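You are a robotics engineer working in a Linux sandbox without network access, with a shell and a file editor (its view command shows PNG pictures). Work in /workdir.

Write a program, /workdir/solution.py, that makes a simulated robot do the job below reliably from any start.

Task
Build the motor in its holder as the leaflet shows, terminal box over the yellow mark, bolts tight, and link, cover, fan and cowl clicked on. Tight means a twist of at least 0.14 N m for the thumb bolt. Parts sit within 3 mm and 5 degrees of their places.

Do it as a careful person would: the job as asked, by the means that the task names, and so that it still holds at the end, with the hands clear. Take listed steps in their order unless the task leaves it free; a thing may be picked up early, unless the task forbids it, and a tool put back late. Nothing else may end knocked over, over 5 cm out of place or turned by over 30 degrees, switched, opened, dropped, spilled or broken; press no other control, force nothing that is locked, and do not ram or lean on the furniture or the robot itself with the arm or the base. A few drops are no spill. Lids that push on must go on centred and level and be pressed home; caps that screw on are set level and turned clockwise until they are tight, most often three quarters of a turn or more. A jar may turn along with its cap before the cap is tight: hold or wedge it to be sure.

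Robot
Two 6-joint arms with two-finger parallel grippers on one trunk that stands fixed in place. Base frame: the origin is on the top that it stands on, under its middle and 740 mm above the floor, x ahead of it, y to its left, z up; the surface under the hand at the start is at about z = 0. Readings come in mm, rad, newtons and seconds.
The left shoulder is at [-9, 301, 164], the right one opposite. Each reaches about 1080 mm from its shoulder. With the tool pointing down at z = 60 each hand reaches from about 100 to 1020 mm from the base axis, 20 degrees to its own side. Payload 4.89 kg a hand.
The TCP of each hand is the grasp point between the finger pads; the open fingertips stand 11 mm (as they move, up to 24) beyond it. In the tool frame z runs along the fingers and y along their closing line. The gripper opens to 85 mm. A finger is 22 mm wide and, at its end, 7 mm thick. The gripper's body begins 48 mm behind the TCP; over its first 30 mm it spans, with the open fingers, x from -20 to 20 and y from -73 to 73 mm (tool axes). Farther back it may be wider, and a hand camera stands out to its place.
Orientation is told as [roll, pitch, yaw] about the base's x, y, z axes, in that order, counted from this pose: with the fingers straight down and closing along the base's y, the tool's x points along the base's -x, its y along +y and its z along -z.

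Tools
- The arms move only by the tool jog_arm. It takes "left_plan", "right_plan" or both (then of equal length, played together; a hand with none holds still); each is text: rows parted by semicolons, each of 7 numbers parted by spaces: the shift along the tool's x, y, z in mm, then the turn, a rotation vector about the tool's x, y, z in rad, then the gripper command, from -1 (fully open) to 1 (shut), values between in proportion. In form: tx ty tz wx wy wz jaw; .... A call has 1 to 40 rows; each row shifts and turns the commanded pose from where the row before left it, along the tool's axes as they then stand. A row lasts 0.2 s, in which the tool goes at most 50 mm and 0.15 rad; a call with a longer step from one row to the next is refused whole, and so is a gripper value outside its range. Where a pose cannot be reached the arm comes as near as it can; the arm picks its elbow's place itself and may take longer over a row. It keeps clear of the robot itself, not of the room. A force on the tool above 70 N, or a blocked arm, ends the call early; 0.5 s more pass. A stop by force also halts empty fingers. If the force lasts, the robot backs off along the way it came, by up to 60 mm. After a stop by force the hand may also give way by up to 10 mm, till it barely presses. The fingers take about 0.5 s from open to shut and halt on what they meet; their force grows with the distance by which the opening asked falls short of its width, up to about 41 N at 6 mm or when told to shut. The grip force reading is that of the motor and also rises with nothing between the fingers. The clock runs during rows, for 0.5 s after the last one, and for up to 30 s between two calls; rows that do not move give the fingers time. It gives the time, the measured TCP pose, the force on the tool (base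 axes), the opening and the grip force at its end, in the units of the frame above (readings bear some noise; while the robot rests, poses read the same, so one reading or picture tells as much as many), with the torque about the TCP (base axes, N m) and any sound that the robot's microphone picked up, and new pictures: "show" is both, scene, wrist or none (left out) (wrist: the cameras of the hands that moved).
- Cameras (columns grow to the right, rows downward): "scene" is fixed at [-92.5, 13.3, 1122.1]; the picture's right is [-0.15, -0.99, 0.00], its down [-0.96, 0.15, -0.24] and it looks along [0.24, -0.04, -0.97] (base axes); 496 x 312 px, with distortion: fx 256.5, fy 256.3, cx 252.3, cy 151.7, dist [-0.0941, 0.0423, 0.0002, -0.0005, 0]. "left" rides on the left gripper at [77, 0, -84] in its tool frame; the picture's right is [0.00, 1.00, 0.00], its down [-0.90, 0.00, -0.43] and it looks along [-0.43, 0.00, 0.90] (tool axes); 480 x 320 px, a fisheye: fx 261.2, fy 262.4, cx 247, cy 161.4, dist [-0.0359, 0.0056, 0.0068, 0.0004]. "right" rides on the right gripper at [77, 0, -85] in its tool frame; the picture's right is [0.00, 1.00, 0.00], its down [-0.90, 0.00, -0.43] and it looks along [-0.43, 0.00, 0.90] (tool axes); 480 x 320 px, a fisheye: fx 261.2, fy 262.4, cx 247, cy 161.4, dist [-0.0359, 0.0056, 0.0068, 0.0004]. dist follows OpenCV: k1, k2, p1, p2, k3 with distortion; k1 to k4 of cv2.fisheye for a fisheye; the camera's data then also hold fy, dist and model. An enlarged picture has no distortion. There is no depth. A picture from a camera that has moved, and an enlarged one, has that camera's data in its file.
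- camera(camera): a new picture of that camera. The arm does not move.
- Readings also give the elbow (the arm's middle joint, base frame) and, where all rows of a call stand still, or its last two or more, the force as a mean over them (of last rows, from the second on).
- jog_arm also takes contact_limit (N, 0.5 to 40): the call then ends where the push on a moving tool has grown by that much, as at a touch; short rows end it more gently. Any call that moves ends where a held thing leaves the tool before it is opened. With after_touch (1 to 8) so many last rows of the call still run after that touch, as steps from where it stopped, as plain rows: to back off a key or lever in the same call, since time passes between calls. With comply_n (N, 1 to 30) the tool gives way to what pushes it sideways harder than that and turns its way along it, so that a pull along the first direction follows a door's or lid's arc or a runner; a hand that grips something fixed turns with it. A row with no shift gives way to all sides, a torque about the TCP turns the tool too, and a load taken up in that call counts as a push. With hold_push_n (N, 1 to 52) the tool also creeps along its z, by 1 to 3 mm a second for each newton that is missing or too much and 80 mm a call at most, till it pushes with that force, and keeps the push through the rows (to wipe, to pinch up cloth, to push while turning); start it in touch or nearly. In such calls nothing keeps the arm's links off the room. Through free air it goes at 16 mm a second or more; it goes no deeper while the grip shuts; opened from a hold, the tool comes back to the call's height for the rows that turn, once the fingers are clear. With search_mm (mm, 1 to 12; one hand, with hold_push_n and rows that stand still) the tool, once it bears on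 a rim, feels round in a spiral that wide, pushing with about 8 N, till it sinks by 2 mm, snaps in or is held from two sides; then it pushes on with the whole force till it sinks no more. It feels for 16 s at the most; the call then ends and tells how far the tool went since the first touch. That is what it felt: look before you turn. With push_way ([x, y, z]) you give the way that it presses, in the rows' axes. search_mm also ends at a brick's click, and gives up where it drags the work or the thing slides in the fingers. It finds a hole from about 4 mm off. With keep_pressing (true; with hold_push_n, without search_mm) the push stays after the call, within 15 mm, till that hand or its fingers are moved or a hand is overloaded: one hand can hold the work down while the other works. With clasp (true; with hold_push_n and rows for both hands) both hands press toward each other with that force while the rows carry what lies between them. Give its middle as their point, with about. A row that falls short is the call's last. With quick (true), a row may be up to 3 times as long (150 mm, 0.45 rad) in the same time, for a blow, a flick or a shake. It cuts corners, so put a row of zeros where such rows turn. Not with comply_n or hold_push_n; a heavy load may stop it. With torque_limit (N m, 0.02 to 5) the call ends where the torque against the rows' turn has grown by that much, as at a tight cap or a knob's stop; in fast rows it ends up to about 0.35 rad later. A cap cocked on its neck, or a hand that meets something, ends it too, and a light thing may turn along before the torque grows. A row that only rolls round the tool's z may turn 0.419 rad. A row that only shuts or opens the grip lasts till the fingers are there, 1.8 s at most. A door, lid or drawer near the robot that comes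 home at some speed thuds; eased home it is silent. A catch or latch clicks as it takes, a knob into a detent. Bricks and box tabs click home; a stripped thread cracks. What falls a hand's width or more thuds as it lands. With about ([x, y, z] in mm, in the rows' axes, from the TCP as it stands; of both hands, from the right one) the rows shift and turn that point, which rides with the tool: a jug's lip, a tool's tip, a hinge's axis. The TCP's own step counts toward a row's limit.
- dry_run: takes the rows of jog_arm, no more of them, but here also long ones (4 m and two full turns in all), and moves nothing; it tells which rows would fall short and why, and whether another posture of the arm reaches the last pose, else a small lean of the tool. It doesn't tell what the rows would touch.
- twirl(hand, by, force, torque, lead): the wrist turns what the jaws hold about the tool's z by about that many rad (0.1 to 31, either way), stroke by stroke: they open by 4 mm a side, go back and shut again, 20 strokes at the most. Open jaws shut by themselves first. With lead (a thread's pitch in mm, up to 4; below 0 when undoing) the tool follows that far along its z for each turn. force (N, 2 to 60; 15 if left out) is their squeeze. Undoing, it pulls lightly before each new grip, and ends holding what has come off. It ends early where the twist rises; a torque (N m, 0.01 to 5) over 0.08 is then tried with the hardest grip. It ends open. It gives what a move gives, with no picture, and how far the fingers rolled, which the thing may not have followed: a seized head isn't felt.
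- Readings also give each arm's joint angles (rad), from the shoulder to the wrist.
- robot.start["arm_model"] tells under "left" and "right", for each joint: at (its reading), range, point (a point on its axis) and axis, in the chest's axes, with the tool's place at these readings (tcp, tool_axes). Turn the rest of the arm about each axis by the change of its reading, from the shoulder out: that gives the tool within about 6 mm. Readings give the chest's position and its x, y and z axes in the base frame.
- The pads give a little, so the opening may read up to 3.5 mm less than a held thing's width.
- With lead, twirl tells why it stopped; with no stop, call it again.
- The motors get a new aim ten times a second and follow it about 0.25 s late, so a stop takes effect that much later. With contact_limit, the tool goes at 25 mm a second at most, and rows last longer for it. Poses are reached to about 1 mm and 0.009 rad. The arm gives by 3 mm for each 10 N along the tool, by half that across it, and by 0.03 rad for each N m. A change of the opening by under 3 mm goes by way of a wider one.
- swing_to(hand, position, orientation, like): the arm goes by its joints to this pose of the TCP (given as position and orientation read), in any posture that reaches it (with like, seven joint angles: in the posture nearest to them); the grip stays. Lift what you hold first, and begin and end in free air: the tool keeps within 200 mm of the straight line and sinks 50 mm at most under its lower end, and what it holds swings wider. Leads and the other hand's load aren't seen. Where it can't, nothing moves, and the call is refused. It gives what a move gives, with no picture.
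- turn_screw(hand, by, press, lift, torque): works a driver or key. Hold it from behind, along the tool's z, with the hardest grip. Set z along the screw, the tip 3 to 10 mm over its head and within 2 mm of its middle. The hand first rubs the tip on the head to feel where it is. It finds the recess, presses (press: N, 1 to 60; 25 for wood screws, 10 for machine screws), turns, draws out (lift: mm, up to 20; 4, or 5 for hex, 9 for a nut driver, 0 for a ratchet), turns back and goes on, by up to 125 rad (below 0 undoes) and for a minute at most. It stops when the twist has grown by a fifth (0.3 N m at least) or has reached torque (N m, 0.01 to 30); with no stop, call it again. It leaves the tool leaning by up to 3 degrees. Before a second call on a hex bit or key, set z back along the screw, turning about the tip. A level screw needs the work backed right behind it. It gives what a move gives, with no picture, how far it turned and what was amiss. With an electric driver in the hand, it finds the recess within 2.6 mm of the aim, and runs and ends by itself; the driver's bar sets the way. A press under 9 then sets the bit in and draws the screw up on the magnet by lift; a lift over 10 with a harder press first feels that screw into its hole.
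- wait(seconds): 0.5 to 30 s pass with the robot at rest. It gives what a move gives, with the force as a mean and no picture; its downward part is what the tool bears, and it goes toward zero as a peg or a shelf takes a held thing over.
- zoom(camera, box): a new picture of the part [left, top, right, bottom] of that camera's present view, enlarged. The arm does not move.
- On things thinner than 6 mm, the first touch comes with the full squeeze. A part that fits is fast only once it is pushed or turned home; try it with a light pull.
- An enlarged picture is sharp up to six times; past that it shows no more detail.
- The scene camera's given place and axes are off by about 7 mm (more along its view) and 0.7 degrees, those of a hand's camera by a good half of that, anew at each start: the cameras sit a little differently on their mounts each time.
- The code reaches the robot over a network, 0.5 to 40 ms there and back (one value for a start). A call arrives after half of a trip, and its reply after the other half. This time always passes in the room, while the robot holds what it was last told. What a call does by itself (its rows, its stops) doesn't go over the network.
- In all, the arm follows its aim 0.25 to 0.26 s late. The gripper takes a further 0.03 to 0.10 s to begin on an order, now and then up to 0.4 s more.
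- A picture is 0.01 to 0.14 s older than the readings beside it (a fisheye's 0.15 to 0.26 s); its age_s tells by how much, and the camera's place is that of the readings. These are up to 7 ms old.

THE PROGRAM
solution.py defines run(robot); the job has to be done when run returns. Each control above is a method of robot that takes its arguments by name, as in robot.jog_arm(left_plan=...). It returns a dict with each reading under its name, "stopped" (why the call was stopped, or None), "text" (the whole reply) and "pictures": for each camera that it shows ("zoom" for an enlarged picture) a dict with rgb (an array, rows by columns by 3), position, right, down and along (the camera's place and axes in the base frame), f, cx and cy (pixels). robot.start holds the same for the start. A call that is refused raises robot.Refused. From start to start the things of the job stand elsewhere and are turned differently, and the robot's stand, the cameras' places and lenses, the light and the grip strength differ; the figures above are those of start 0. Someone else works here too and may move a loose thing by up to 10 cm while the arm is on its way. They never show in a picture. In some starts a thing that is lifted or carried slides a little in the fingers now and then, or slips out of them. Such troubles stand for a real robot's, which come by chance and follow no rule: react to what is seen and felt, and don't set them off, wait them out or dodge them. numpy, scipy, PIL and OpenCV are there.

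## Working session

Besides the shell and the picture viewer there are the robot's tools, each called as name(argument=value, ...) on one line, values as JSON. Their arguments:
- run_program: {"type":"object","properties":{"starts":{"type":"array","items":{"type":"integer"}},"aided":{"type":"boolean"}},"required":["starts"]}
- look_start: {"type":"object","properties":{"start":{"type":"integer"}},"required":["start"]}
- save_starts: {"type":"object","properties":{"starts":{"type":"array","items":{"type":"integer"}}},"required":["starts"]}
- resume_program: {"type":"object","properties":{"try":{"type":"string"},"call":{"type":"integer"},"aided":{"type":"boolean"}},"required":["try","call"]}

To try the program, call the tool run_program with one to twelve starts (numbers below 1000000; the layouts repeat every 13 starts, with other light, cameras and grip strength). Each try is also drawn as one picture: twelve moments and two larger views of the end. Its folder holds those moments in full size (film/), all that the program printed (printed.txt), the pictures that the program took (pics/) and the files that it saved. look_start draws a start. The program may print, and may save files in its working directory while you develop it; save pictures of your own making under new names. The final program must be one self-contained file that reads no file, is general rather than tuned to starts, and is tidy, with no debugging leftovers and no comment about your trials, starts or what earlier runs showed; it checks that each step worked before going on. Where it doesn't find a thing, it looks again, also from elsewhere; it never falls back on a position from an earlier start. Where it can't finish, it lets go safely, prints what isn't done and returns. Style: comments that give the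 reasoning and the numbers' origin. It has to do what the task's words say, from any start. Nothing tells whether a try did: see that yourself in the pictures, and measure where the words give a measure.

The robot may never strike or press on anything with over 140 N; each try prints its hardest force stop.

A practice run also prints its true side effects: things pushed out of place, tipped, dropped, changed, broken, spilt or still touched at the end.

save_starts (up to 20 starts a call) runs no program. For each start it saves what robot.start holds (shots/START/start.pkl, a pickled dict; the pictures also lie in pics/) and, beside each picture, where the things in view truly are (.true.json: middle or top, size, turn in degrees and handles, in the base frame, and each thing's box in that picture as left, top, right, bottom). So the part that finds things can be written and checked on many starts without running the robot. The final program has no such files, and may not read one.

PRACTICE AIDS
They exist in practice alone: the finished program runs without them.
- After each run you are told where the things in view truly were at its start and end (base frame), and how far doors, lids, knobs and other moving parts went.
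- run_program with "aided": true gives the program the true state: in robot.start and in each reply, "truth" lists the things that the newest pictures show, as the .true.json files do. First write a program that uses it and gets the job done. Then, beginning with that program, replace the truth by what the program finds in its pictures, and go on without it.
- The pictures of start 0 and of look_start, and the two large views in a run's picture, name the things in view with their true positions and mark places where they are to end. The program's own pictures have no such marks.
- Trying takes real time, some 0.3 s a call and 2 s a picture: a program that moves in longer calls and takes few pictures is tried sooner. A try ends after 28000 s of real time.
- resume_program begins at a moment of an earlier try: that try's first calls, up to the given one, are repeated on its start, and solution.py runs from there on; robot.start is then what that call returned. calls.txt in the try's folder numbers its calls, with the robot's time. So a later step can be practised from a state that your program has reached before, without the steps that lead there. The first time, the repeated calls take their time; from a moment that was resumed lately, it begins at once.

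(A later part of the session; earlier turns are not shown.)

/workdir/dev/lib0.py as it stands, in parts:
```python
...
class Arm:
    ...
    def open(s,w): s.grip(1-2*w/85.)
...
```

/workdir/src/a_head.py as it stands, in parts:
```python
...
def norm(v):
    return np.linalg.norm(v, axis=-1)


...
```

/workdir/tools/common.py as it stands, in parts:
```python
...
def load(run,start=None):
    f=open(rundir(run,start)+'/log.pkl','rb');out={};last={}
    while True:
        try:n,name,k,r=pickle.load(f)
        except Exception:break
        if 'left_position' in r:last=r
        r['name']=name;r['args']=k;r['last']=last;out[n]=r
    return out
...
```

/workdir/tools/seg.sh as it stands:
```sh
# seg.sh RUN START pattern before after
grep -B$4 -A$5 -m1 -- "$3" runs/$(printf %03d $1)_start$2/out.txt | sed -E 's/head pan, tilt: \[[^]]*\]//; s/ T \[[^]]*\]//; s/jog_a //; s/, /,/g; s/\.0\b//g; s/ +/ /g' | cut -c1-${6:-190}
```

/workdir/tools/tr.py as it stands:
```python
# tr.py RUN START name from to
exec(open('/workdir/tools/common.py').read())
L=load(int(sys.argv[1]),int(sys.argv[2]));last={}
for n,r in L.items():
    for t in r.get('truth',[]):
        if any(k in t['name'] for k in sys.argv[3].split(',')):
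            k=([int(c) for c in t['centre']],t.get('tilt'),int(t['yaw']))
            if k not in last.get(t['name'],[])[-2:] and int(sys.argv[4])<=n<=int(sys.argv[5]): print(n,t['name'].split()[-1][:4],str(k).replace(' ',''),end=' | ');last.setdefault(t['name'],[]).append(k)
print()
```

```bash
cd /workdir && cat > tools/sl3r.py <<'E'
import pickle,numpy as np
np.set_printoptions(precision=1,suppress=True)
A=pickle.load(open('/workdir/tmp/sl3.pkl','rb'));norm=np.linalg.norm
for a in A:
    k=np.argmin([x[0] for x in a['ans']]);e=a['ans'][k]
    if k or norm(a['d'])>2.2 or a['tilt']>2 or norm(e[1])>1.5:
        print('%d:%d#%d %-8s^%2.0f T%s %d | %d'%(a['run'],a['s'],a['n'],a['name'].split()[-1],a['lean'],a['d'],a['tilt'],k),' '.join('%.2f'%r for r in a['rec']),*['| %.2f %s %.0f'%x for x in a['ans'][:2]])
E
python tools/sl3r.py | sed -E 's/ +/ /g; s/\[ /[/g; s/ \]/]/g'
```

```text
32:47#79 bearing ^ 0 T[0. 0.7 -0.7] 3 | 0 0.68 0.71 0.76 0.87 | -0.02 [0. -0. 0.1] 0 | 0.06 [-0. 0. 0.1] 1
32:47#217 rotor ^ 0 T[-1.6 -0.1 -2.4] 3 | 1 0.56 0.57 0.56 0.83 | -0.02 [-0. -0.3 -0.9] 0 | -0.08 [-1.5 -0.3 -1.9] 3
32:47#227 rotor ^ 0 T[-2.1 0.9 -3.6] 6 | 1 0.56 0.38 0.56 0.73 | 0.17 [-0. -0.3 -3.9] 0 | 0.04 [-2.9 -0.4 -2.6] 5
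32:48#360 bolt ^ 0 T[0.4 -0.1 -0.9] 1 | 1 0.52 0.43 0.68 0.82 | 0.09 [-0. 0.4 -0.1] 0 | 0.03 [-0.2 0.3 0.3] 1
32:49#148 cover ^ 0 T[0. 0.2 0.3] 0 | 1 0.68 0.68 0.68 0.89 | 0.01 [-0. 0.1 -0.1] 0 | -0.04 [-0.4 0. 0.4] 2
32:49#254 bolt ^ 0 T[0.2 0.3 0.1] 1 | 1 0.58 0.54 0.69 0.87 | 0.04 [0. -0.3 -0.] 0 | -0.01 [-0.4 -0.1 0.6] 0
32:50#270 bolt ^ 0 T[0.4 -0.7 -0.7] 1 | 1 0.52 0.43 0.68 0.79 | 0.08 [0. 0.2 -0.] 0 | 0.06 [-0.2 0.1 0.3] 0
32:51#230 bearing ^ 0 T[-0.4 0.1 -1.9] 1 | 0 0.85 0.85 0.92 0.91 | -0.00 [-0. 0. -1.8] 0 | 0.18 [-0.2 0.1 -1.6] 0
32:52#143 link ^24 T[-0.9 -0.7 2.4] 1 | 0 0.79 0.65 0.81 0.74 | 0.13 [-1.1 -0. 2.5] 0 | 0.46 [-3.3 0.1 2.6] 12
32:52#210 sleeve ^ 0 T[0.1 -0.6 1.8] 1 | 1 0.72 0.52 0.92 0.97 | 0.20 [-0. 0.1 2.4] 0 | 0.13 [-0.2 0. 2.6] 1
32:52#309 bolt ^ 0 T[0.5 0.1 -0.5] 1 | 1 0.51 0.50 0.60 0.85 | 0.01 [0. -0.2 0.1] 0 | -0.08 [-0.2 -0.1 0.7] 0
32:57#170 bearing ^ 0 T[0.8 0.1 -0.2] 3 | 0 0.68 0.73 0.78 0.91 | -0.04 [-0. -0. -0.] 0 | 0.03 [0.2 -0. -0.3] 1
33:26#192 cover ^ 0 T[0.9 0.4 0.7] 1 | 1 0.55 0.59 0.69 0.91 | -0.04 [-0. 1. 0.1] 0 | -0.05 [0.3 -0.7 -0.3] 0
33:26#326 bolt ^ 0 T[0. -0.9 -0.1] 1 | 1 0.57 0.47 0.69 0.81 | 0.10 [0. 0.5 -0.1] 0 | 0.05 [-0.1 0.2 0.1] 1
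33:30#214 bearing ^ 0 T[-0.5 -0.1 -0.4] 3 | 0 0.71 0.71 0.76 0.86 | 0.01 [0. -0. -0.] 0 | 0.06 [0.2 -0.1 -0.3] 1
33:30#395 bearing ^12 T[0.2 -0.6 0.7] 24 | 0 0.24 0.33 0.25 0.42 | -0.09 [0.9 -0.2 4.1] 0 | 0.00 [-1. 0.1 -1.5] 12
33:30#468 bolt ^ 0 T[-0.6 -0.2 -0.5] 1 | 1 0.63 0.53 0.71 0.84 | 0.10 [0. -0.2 -0.] 0 | 0.04 [-0.2 -0.2 0.3] 1
33:38#151 cover ^ 0 T[0.2 0.2 0.5] 0 | 1 0.40 0.55 0.55 0.82 | -0.06 [-0. 0.7 -0.] 0 | -0.10 [-0.4 0.6 0.6] 1
33:38#262 bolt ^ 0 T[-0.3 0.1 -0.8] 1 | 1 0.53 0.46 0.64 0.86 | 0.07 [-0. 0.3 -0.] 0 | -0.05 [1.4 0.3 0.3] 3
33:39#434 bolt ^ 0 T[0.1 0.1 -1.] 0 | 1 0.62 0.57 0.62 0.78 | 0.05 [-0. 0.2 0.1] 0 | 0.03 [-0.2 0.1 0.3] 0
33:40#143 cover ^ 0 T[0.6 0.8 0.3] 0 | 0 0.62 0.48 0.72 0.71 | 0.14 [0. 1.5 -0.4] 0 | 0.18 [-0.4 -0.2 0.4] 0
33:41#368 bolt ^ 0 T[-0.2 0.4 -0.7] 0 | 1 0.71 0.60 0.72 0.83 | 0.11 [0. 0. -0.2] 0 | 0.07 [-0.2 0.2 0.2] 0
33:43#80 bearing ^ 0 T[0. -0.4 -0.9] 3 | 0 0.64 0.62 0.71 0.78 | 0.03 [-0. 0. -0.1] 0 | 0.10 [-0.2 0. 0.2] 0
33:44#188 cover ^32 T[-0.2 -0.3 0.3] 8 | 0 0.77 0.62 0.72 0.96 | 0.14 [0.2 0.3 -0.4] 8 | 0.54 [-5.3 -0.6 2.7] 4
33:44#200 cover ^35 T[-0.5 -0.1 0.4] 11 | 0 0.77 0.64 0.72 0.96 | 0.13 [0.2 0.3 -0.4] 11 | 0.54 [-5.3 0.6 2.7] 1
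33:44#395 cover ^ 0 T[0. 0. 0.3] 0 | 1 0.69 0.68 0.71 0.89 | 0.14 [-0. 0.1 -0.] 0 | -0.01 [-0.3 0. 0.3] 2
34:26#304 link ^ 0 T[-0.4 0.2 -0.3] 0 | 1 0.64 0.60 0.59 0.75 | 0.03 [-0. -0. 0.1] 0 | 0.01 [0.4 -0. -0.3] 3
34:26#535 cover ^ 0 T[0.3 0.1 0.3] 0 | 1 0.56 0.50 0.60 0.84 | 0.06 [-0. 0.4 -0.2] 0 | -0.01 [-0.2 -0.1 0.2] 2
34:29#182 bearing ^ 0 T[-0.2 0.2 2.5] 9 | 0 0.56 0.36 0.71 0.30 | 0.22 [-0. 1.3 1.7] 0 | 0.58 [-0.1 1.7 3.1] 3
34:29#230 link ^ 0 T[-0.4 -0.8 0.1] 0 | 1 0.64 0.55 0.51 0.76 | 0.09 [-0. -0. -0.] 0 | -0.08 [0.2 0. 0.2] 3
34:30#182 cover ^12 T[0.9 -0.2 0.5] 3 | 0 0.72 0.76 0.79 0.95 | -0.04 [0.1 0. 0.5] 0 | 0.01 [0.4 0. -0.1] 3
34:30#287 rotor ^45 T[1. 0.4 1.5] 3 | 1 0.77 0.46 0.77 0.78 | 0.36 [-4.6 0.7 4.7] 0 | 0.16 [0.1 0.6 2.2] 3
34:30#409 bolt ^ 0 T[-0.5 0.1 -0.5] 1 | 1 0.58 0.56 0.59 0.80 | 0.02 [-0. -0.1 0.1] 0 | -0.05 [-0.2 -0.1 0.4] 0
34:35#196 cover ^ 0 T[-0.1 -0.4 0.8] 0 | 1 0.69 0.53 0.74 0.88 | 0.16 [-0. -0.3 -0.2] 0 | 0.03 [-0.4 0. 0.3] 0
34:35#433 cover ^ 0 T[0.1 0.2 0.9] 1 | 0 0.28 0.16 0.28 0.27 | 0.12 [0. -1.7 -6.] 0 | 0.18 [0.6 0.8 -1.1] 12
34:38#266 cover ^ 0 T[-0.1 0.2 0.5] 0 | 1 0.77 0.66 0.73 0.82 | 0.12 [-0. -0.7 0.] 0 | 0.08 [-0. -0.4 0.1] 0
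34:39#298 cover ^ 0 T[-0.3 -0.1 1.] 0 | 1 0.72 0.49 0.74 0.89 | 0.25 [-0. 0. -0.6] 0 | 0.02 [0.2 -0. -0.2] 0
34:39#419 rotor ^45 T[2.1 -0.2 1.4] 3 | 0 0.63 0.53 0.71 0.54 | 0.15 [-1.6 0.3 2.] 0 | 0.41 [-3.2 0.3 4.1] 1
34:39#428 rotor ^45 T[2.4 0.4 1.] 3 | 1 0.63 0.50 0.71 0.80 | 0.27 [-10.9 -0.3 10.2] 0 | 0.08 [-0.5 -0. 3.3] 3
34:44#170 cover ^24 T[-0.3 -0. 0.5] 0 | 1 0.64 0.72 0.57 0.95 | -0.08 [0.2 -0.1 -0.3] 0 | -0.09 [-3.4 0.2 2.3] 7
34:44#178 cover ^30 T[-0.6 -0. 0.6] 6 | 0 0.64 0.59 0.57 0.96 | 0.05 [0.4 0.3 -0.5] 6 | 0.38 [-4.3 -0.5 2.1] 6
```

```bash
cd /workdir && export OMP_NUM_THREADS=1 OPENBLAS_NUM_THREADS=1; for c in "32 52" "32 53" "32 57" "33 41" "33 45"; do set -- $c; n=$(grep -A1 -m1 "CHOOSE rear" runs/0$1_start$2/out.txt | grep -o '#[0-9]*' | tr -d '#'); echo "== $c"; python tools/tr.py $1 $2 rear,stator $n $((n+26)); bash tools/seg.sh $1 $2 "rear shield: it does not" 9 0 130 | grep -v zoom; done
```

```text
== 32 52
244 stat ([186,-30,68],0,-90) | 244 shie ([74,-129,13],0,-110) | 250 shie ([73,-129,13],0,-111) | 252 shie ([73,-129,52],0,-111) | 253 shie ([197,-29,156],0,-90) | 255 shie ([197,-29,141],0,-90) | 256 shie ([198,-28,140],0,-90) | 257 shie ([199,-29,98],2,-91) | 259 shie ([199,-29,99],2,-91) | 260 shie ([199,-29,98],0,-91) | 
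 #256 349s r [198.4,-28.5,153.9] [-0.003,-0.004,2.098] F [0.3,-0.6,-1.4] w 55.3 32.2 
 #257 355s r [198.8,-29.2,112.4] [-0.003,-0.004,2.098] F [-0.5,-0.7,-0.4] w 55.3 32.7 {'contact_limit': 6} stopped in row 28 (righ
 #258 356s r [198.8,-29.2,112.4] [-0.003,-0.002,2.098] F [-1.4,-1.9,6.3] w 55.3 32.5 
 #259 357s r [198.7,-29.1,112.9] [-0.001,-0.004,2.098] F [0.8,0,-1.1] w 55.3 31.9 
 #260 358s r [198.8,-29.1,112.9] [-0.003,-0.004,2.098] F [0.1,-0.01,-0.39] w 65.2 0.1 
 #261 359s r [198.5,-29.7,163.3] [-0.003,-0.004,2.098] F [0.2,-0.2,-0.3] w 65.2 0.1 
 #262 360s r [198.5,-29.7,163.3] [-0.003,-0.004,2.098] F [-0.35,-0.18,0.28] w 85.2 0 
 FIT #263 sight_fitted REAR_SHIELD share 0.71 mid [198.9 -30.1 97.9] tilt 0.1 yaw 88 d [ 0.6 -0.5 -0. ] cpu 0.7
rear shield: it does not sit right
== 32 53
323 stat ([185,20,68],0,-90) | 323 shie ([29,-140,13],0,-86) | 329 shie ([29,-140,13],0,-87) | 331 shie ([29,-140,53],0,-87) | 332 shie ([199,19,152],0,-91) | 334 shie ([199,19,137],0,-91) | 335 shie ([199,20,140],0,-91) | 336 shie ([197,20,140],0,-91) | 337 shie ([197,20,98],0,-91) | 340 shie ([197,20,98],0,-92) | 
 #336 541s r [197.6,19.2,153.2] [0.004,0.002,2.091] F [-0.1,0.4,-0.9] w 55.1 43.5 
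 #337 547s r [197.8,19.9,111] [0.005,0.002,2.091] F [0.8,0.4,0.5] w 55.1 44.3 {'contact_limit': 6} stopped in row 29 (right hand):
 #338 548s r [197.6,19.4,110.8] [0.005,0,2.091] F [1.9,-1.1,5.4] w 55.1 44 
 #339 549s r [197.8,19.4,111] [0.005,0.002,2.091] F [0.7,0.3,0.6] w 55.1 43.6 
 #340 550s r [197.6,19.4,110.9] [-0.004,0.005,2.09] F [0.3,0.09,0.37] w 66.8 0 
 #341 551s r [197.1,20,160.3] [-0.004,0.005,2.09] F [-0.6,0.2,0.6] w 66.8 0 
 #342 552s r [197.1,20,160.3] [-0.004,0.005,2.09] F [0.01,0,0.31] w 85.2 0.1 
 FIT #343 sight_fitted REAR_SHIELD share 0.74 mid [197.6 19.3 97.9] tilt 0 yaw -92 d [-1. -0.2 0. ] cpu 0.7
rear shield: it does not sit right
== 32 57
346 stat ([186,-30,68],0,-90) | 347 shie ([36,-200,13],0,-78) | 355 shie ([35,-200,13],0,-78) | 357 shie ([35,-200,52],0,-78) | 358 shie ([199,-32,154],0,-90) | 360 shie ([198,-31,139],0,-90) | 361 shie ([197,-32,140],1,-90) | 362 shie ([197,-33,139],0,-90) | 363 stat ([185,-31,68],0,-90) | 363 shie ([197,-32,100],0,-89) | 364 stat ([185,-31,68],1,-90) | 364 shie ([196,-33,99],1,-89) | 365 shie ([196,-32,100],1,-89) | 366 shie ([198,-31,98],0,-88) | 
 #362 549s l [198.3,-31.3,154.8] [-0.001,-0.004,-2.093] F [0.1,0.1,-1.6] w 55.3 32.9 
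 #363 555s l [197.9,-30.6,115.7] [-0.003,-0.004,-2.093] F [0.4,0.2,-0.8] w 54.9 32.3 {'contact_limit': 6} stopped in row 27 (left 
 #364 556s l [197.2,-30.8,114.7] [-0.003,-0.004,-2.093] F [0.8,2.8,2] w 54.9 32.5 
 #365 556s l [196.7,-30.4,115] [0,-0.002,-2.093] F [2.4,0.5,-0.8] w 54.9 32.5 
 #366 557s l [196.4,-31.3,115] [0,-0.002,-2.093] F [0.23,0.45,-0.44] w 65.8 0.1 
 #367 559s l [197.7,-31.1,157.9] [0,-0.002,-2.093] F [-0.8,0.1,-0.7] w 65.8 0.1 
 #368 560s l [197.7,-31.2,157.9] [0,-0.002,-2.093] F [0.12,-0.29,-0.01] w 85.1 0.1 
 FIT #369 sight_fitted REAR_SHIELD share 0.66 mid [198.2 -30.8 97.9] tilt 0 yaw -87 d [-0.3 0.4 -0. ] cpu 0.7
rear shield: it does not sit right
== 33 41
257 stat ([185,-30,68],0,-89) | 257 shie ([28,-182,13],0,-113) | 262 shie ([28,-183,13],0,-112) | 264 shie ([27,-183,53],0,-112) | 265 shie ([199,-30,153],0,-89) | 267 shie ([199,-30,140],0,-89) | 268 stat ([185,-30,68],0,-90) | 268 shie ([198,-30,98],2,-88) | 269 shie ([198,-30,98],0,-88) | 270 shie ([198,-31,98],0,-87) | 
 #267 474s r [200.6,-27.6,155.8] [0,0.206,1.059] F [-0.7,1.1,-0.8] w 55.2 25 
 #268 480s r [199.4,-27.9,114.3] [-0.002,0.206,1.059] F [-0.6,-0.1,0.3] w 55.2 24.1 {'contact_limit': 6} | stopped in row 27 (righ
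 #269 481s r [199.5,-27.9,113] [-0.002,0.206,1.058] F [-1.4,-0.3,5.5] w 55.2 24.7 
 #270 482s r [199.6,-28.2,113] [-0.002,0.206,1.059] F [0.5,-0.1,0.3] w 55.2 24.3 
 #271 483s r [199.6,-28.2,112.9] [0,0.206,1.059] F [-0.43,0.09,0.08] w 65.6 0.1 
 #272 485s r [199.2,-29.2,162.8] [0,0.204,1.059] F [0.3,-0.6,-1.1] w 65.6 0 
 #273 486s r [199.3,-29.1,162.7] [0,0.206,1.059] F [0.2,0.15,0.02] w 85.1 0.1 
 FIT #274 sight_fitted REAR_SHIELD share 0.69 mid [198. -31.6 97.9] tilt 0 yaw 93 d [-0.3 -1.2 -0. ] cpu 0.7
rear shield: it does not sit right
== 33 45
248 stat ([186,21,68],0,-90) | 248 shie ([13,-171,13],0,-104) | 254 shie ([13,-172,13],0,-103) | 256 shie ([13,-171,54],0,-103) | 257 shie ([200,19,153],0,-89) | 259 shie ([201,21,139],0,-89) | 260 shie ([198,20,139],0,-89) | 261 shie ([199,20,139],1,-89) | 262 shie ([199,21,140],0,-89) | 263 shie ([197,21,100],4,-89) | 264 shie ([198,20,100],4,-88) | 265 shie ([198,20,100],4,-89) | 266 shie ([198,20,99],3,-88) | 
 #262 384s r [200.1,23.8,155] [-0.002,0.206,1.047] F [0.4,-0.6,-1.2] w 54.7 35.9 
 #263 390s r [199,23,114.4] [-0.002,0.206,1.047] F [-0.4,-0.5,-0.7] w 54.7 35.5 {'contact_limit': 6} stopped in row 28 (right hand
 #264 391s r [199.2,22.5,114.2] [0.002,0.208,1.049] F [-0.8,-0.7,6.5] w 54.7 35.6 
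 #265 392s r [199.1,22.5,114.3] [0,0.208,1.047] F [-0.1,0,1.3] w 54.7 35.6 
 #266 393s r [199.1,22.5,114.2] [0,0.208,1.047] F [-0.27,-0.15,0.28] w 66.8 0 
 #267 394s r [199,23.4,164.7] [0,0.208,1.047] F [-0.6,0.3,0.1] w 66.8 0.1 
 #268 395s r [198.9,23.4,164.6] [0,0.208,1.047] F [-0.21,-0.1,0.13] w 85.3 0 
 FIT #269 sight_fitted REAR_SHIELD share 0.69 mid [198.1 20.4 97.9] tilt 0.1 yaw 92 d [-0.5 -0.5 -0. ] cpu 0.6
rear shield: it does not sit right
```

```bash
cd /workdir && export OMP_NUM_THREADS=1 OPENBLAS_NUM_THREADS=1; grep -n "pop" runs/034_start26/out.txt runs/034_start35/out.txt | cut -c1-140; n=$(grep -m1 pop runs/034_start26/out.txt | grep -o '#[0-9]*' | tr -d '#'); python tools/tr.py 34 26 link,cover,stator $((n-3)) $((n+8)); n=$(grep -m1 pop runs/034_start35/out.txt | grep -o '#[0-9]*' | tr -d '#'); python tools/tr.py 34 35 link,cover,stator,rear $((n-3)) $((n+36)); grep -h -o "heard: [a-z, ;]*" runs/03[2-8]*/out.txt | sort | uniq -c; cat dev/e13.py; cat tools/ids.py tools/scat.py tools/idv.py
```

```text
runs/034_start26/out.txt:488:   #405 778s jog_a l [154.4, -32.8, 101.1] [0.005, -0.007, 0.002] F [-3.1, 2.1, 15.4] T [0.32, -0.04, 0.05] w 2
runs/034_start26/out.txt:563:   #463 934s jog_a r [254.1, 122.7, 88.0] [0.007, 0.002, 2.367] F [-0.4, -0.3, 0.1] T [-0.01, -0.02, 0.02] w 29
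runs/034_start26/out.txt:657:   #532 1100s jog_a l [157.5, -29.2, 96.3] [-0.002, -0.003, 0.005] F [-0.12, 0.39, 5.47] T [-0.01, -0.01, -0.02
runs/034_start35/out.txt:515:   #403 756s jog_a l [149.1, -29.6, 116.7] [-0.002, 0.199, -0.991] F [0.85, 0.68, 7.09] T [-0.19, -0.14, 0.01] 
402 stat ([185,-31,68],0,-90) | 402 link ([156,-31,77],0,-90) | 402 cove ([157,-31,103],0,90) | 403 cove ([156,-32,104],0,90) | 404 cove ([156,-32,86],0,90) | 405 stat ([184,-31,68],2,-90) | 405 link ([155,-31,76],2,-90) | 405 cove ([156,-33,85],1,90) | 406 cove ([155,-33,85],0,90) | 407 stat ([185,-31,68],1,-90) | 407 link ([156,-31,77],1,-90) | 407 cove ([156,-31,78],1,90) | 408 stat ([184,-31,108],1,-90) | 408 link ([156,-31,116],1,-90) | 408 cove ([155,-31,118],1,90) | 409 stat ([185,-31,108],1,-90) | 409 link ([157,-32,116],1,-90) | 409 cove ([156,-31,118],1,90) | 411 stat ([185,-30,94],1,-90) | 411 cove ([156,-30,104],1,90) | 412 stat ([185,-31,93],1,-90) | 412 cove ([156,-31,103],1,90) | 413 stat ([185,-31,68],1,-90) | 413 cove ([156,-31,79],1,90) | 
400 stat ([135,-30,68],0,-90) | 400 shie ([148,-31,99],2,-90) | 400 link ([107,-30,77],0,-90) | 400 cove ([107,-30,79],0,90) | 401 shie ([148,-31,98],2,-90) | 403 stat ([135,-28,69],1,-90) | 403 shie ([148,-27,98],1,-89) | 403 link ([107,-28,78],1,-90) | 403 cove ([107,-28,79],1,90) | 404 stat ([135,-29,68],0,-89) | 404 shie ([148,-28,98],0,-89) | 404 link ([107,-29,77],0,-89) | 404 cove ([107,-29,79],0,90) | 431 stat ([136,-29,107],0,-89) | 431 shie ([149,-28,136],0,-89) | 431 link ([108,-29,116],0,-89) | 431 cove ([108,-29,118],0,90) | 432 stat ([136,-31,107],1,-90) | 432 shie ([148,-30,136],1,-89) | 432 link ([107,-31,116],1,-89) | 432 cove ([107,-31,117],1,90) | 434 stat ([136,-32,93],1,-89) | 434 shie ([147,-32,123],1,-89) | 434 link ([107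,-33,101],1,-89) | 434 cove ([107,-33,103],1,90) | 435 stat ([136,-32,93],1,-90) | 435 shie ([148,-32,123],1,-89) | 436 stat ([136,-33,93],3,-89) | 436 shie ([147,-33,123],3,-89) | 436 link ([107,-34,101],3,-89) | 436 cove ([107,-34,102],3,91) | 437 stat ([135,-33,93],7,-89) | 437 shie ([144,-32,124],7,-89) | 437 link ([106,-33,99],7,-89) | 437 cove ([106,-33,100],7,90) | 438 stat ([135,-33,93],9,-89) | 438 shie ([143,-32,124],9,-89) | 438 link ([105,-33,98],9,-89) | 438 cove ([105,-33,100],8,90) | 439 stat ([135,-32,93],9,-89) | 439 shie ([142,-32,125],9,-89) | 439 cove ([105,-33,99],9,90) | 
      3 heard: pop
      1 heard: pop 
     30 heard: snap
    112 heard: snap 
     25 heard: thud
      1 heard: thud 
      1 heard: thud, thud
def run(robot):
    np.set_printoptions(precision=2,suppress=True,linewidth=200)
    rd=dict(robot.start);A=Arm(robot,'right',rd);A.opening=0;TR={};out=open('out.txt','w',buffering=1)
    def st(tag,always=True):
        for t in rd.get('truth',[]):TR[t['name'].split()[-1]]=t
        h=A.heard.replace('None','');A.heard=''
        if always or h:print(tag,'F',A.read('force').round().astype(int),np.array(TR['cover']['centre'],int)-np.array(TR['link']['centre'],int)-[0,0,2],TR['link']['tilt'],h,end=' | ',file=out)
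        return h
    H=pose(156,-29,95.3)@DOWN
    def fix():
        for d in (0,9),(0,-9),(7,0),(-7,0):
            A.move(at_height(A.aim,H[2,3]+28),step=6);A.settle(pose(*d,26)@H);A.lower(H[2,3]+14);A.press(16)
            if st('fix').endswith('snap'):A.move(at_height(A.aim,H[2,3]+28),step=6);return True
    def side():
        for a in range(0,360,45):
            u=np.array([np.cos(a*DEG),np.sin(a*DEG)]);u/=np.abs(u).max()
            A.move(at_height(H,A.aim[2,3]));A.lower(H[2,3]+9)
            for r in 2,3,4,5:
                A.follow([pose(*u*r,9)@H]*2)
                if st('side %d r%d'%(a,r),r==5).endswith('pop'):fix();break
            print(file=out)
    side()
    A.move(at_height(H,A.aim[2,3]))
    for r in 3.5,2.2,1.8:
      for a in range(0,360,45):
        u=np.array([np.cos(a*DEG),np.sin(a*DEG)]);u/=np.abs(u).max()
        A.move(at_height(A.aim,H[2,3]+26),step=6);st('',False)
        c=(np.array(TR['link']['centre'])-[156.5,-29,0])[:2]
        A.settle(pose(*c+u*r,26)@H);A.lower(H[2,3]+5);h=st('land %d r%.1f'%(a,r))
        if A.aim[2,3]>H[2,3]+5.5 and np.abs(np.subtract(TR['cover']['centre'],TR['link']['centre'])[:2]).max()>1 and not h.endswith('pop'):
            A.follow(A.path([raised(A.aim,-18/STIFFNESS)],1.3));h=st('press')
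        if h.endswith('pop'):fix()
        print(file=out)
        if TR['cover']['centre'][2]<81:return
# replay recorded identifications: ids.py run[,run] [part-name filter]
exec(open('/workdir/tools/scat.py').read())
from multiprocessing import Pool
def one(a):
    J,d,vs=ident(*a);p=J.parts[d['part']];t=d['truth'];T,sh=J.identify(p,vs,d['lead'])
    far=t and norm((apply(d['lead'],p.shape.middle)-t['centre'])[:2])
    if T is None: return '%d:%d:%d %-14s none, true %s away'%(*a,p.name,t and round(far))
    e=t and norm(apply(T,p.shape.middle+[0,-12.5*(p.name=='stator'),0])-t['centre'])
    vis=[p.shape.drawn(v,T,J.things(p))[2].sum()/p.shape.facing(p.shape.samples(eye),eye).sum() for v in vs for eye in [apply(inv(T),v.camera[:3,3])]]
    ss=[J.match([v],p,[T],1,1,.5,.02,.02)[1] for v in vs]
    return '%d:%d:%d %-14s %s share %.2f paint %.2f tilt %3.0f/%s bottom %.0f err %s, true %s away vis %s sh %s'%(*a,p.name,'TRUE ' if t and e<6 else 'false',sh,p.shape.painted(vs,T),tilt_of(T)/DEG,t and t['tilt'],p.shape.bottom(T),t and round(e,1),t and round(far),np.round(vis,1),np.round(ss,2))
if __name__=='__main__':
    cv2.setNumThreads(1);A=[]
    for w in sys.argv[1].split(','):
        if ':' in w: A.append(tuple(map(int,w.split(':'))));continue
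        for s in starts(int(w)):
            if os.path.exists(rundir(int(w),s)+'/ids.pkl'): A+=[(int(w),s,i) for i,d in enumerate(pickle.load(open(rundir(int(w),s)+'/ids.pkl','rb'))) if len(sys.argv)<3 or d['share']>float(sys.argv[2])]
    with Pool(2) as p:
        for o in p.imap(one,A,2):print(o,flush=True)
exec(open('/workdir/tools/common.py').read())
def records(kind,parts=None,run=29):
    for s in starts(run):
        L=load(run,s);fallen=[]
        for d in pickle.load(open(rundir(run,s)+'/scatter.pkl','rb')):
            if d['kind']=='inspect': fallen.append(d['part'])
            if d['kind']!=kind or parts and d['part'] not in parts: continue
            J=Job.__new__(Job);J.parts=leaflet_steps();J.holder=d['holder'];J.leaflet=d['leaflet'];J.racks={globals()[k]:T for k,T in d['racks'].items()};J.disturbed=set()
            for k,(p,T) in enumerate(zip(J.parts,d['places'])): p.place=None if k in fallen else T;p.host=None
            d['start']=s;d['fallen']=list(fallen)
            yield J,d,[vw(L[n],d['mounts']) if kind=='inspect' else (vw(L[n[0]],d['mounts']),n[1]) for n in d['ns']]
def crop(v,at,r,size=300,items=()):
    c=v.project(at);R=norm(v.project(at+v.camera[:3,0]*r)-c);k=size/2/R
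    im=cv2.warpAffine((255*(v.picture['rgb'][...,::-1]/255.)**0.8*1.2).clip(0,255).astype(np.uint8),np.float32([[k,0,size/2-c[0]*k],[0,k,size/2-c[1]*k]]),(size,size),flags=cv2.INTER_CUBIC)
    for sh,T in items:
        uv,n,s=sh.drawn(v,T,())
        for u in uv[s]: cv2.circle(im,tuple(np.round(((u-c)*k+size/2)*16).astype(int)),10,(255,0,255),-1,cv2.LINE_AA,4)
    return im
_L={}
def ident(run,s,i):
    if (run,s) not in _L: _L.clear();_L[run,s]=load(run,s)
    L=_L[run,s];d=pickle.load(open(rundir(run,s)+'/ids.pkl','rb'))[i]
    class R: start=pickle.load(open('/workdir/shots/0/start.pkl','rb'))
    J=Job(R);J.holder=d['holder'];J.leaflet=d['leaflet'];J.racks={globals()[k]:T for k,T in d['racks'].items()}
    for a in J.arms: a.mount=d['mounts'][a.side]
    for p,T,P in zip(J.parts,d['places'],d['plays']): p.place,p.play=T,P
    p=J.parts[d['part']];vs=[vw(L[n],d['mounts']) for n in d['ns']];J.arm=[a for a in J.arms if a.side==vs[0].side][0]
    c=[t for n in d['ns'] for t in L[n].get('truth',[]) if KIND.get(t['name']) is p.shape and not any(q is not p and q.place is not None and q.shape is p.shape and norm(apply(q.place,q.shape.middle)-t['centre'])<8 for q in J.parts)]
    d['truth']=min(c,key=lambda t:norm(apply(d['lead'],p.shape.middle)-t['centre'])) if c else None;d['start']=s
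    return J,d,vs
# idv.py run:start:index ...  whole views with the true place ringed
exec(open('/workdir/tools/scat.py').read())
ims=[]
for a in sys.argv[1:]:
    J,d,vs=ident(*map(int,a.split(':')));p=J.parts[d['part']]
    for v in (vs+vs)[:4]:
        im=overlay(v,[(p.shape,d['T'])] if d['T'] is not None else [],1,gain=1.3)
        if d['truth']: cv2.circle(im,tuple(int(c) for c in v.project(np.array(d['truth']['centre'],float))),25,(0,255,0),1)
        ims.append(label(cv2.resize(im,(400,400),interpolation=cv2.INTER_AREA),a))
mont(ims,4)
```

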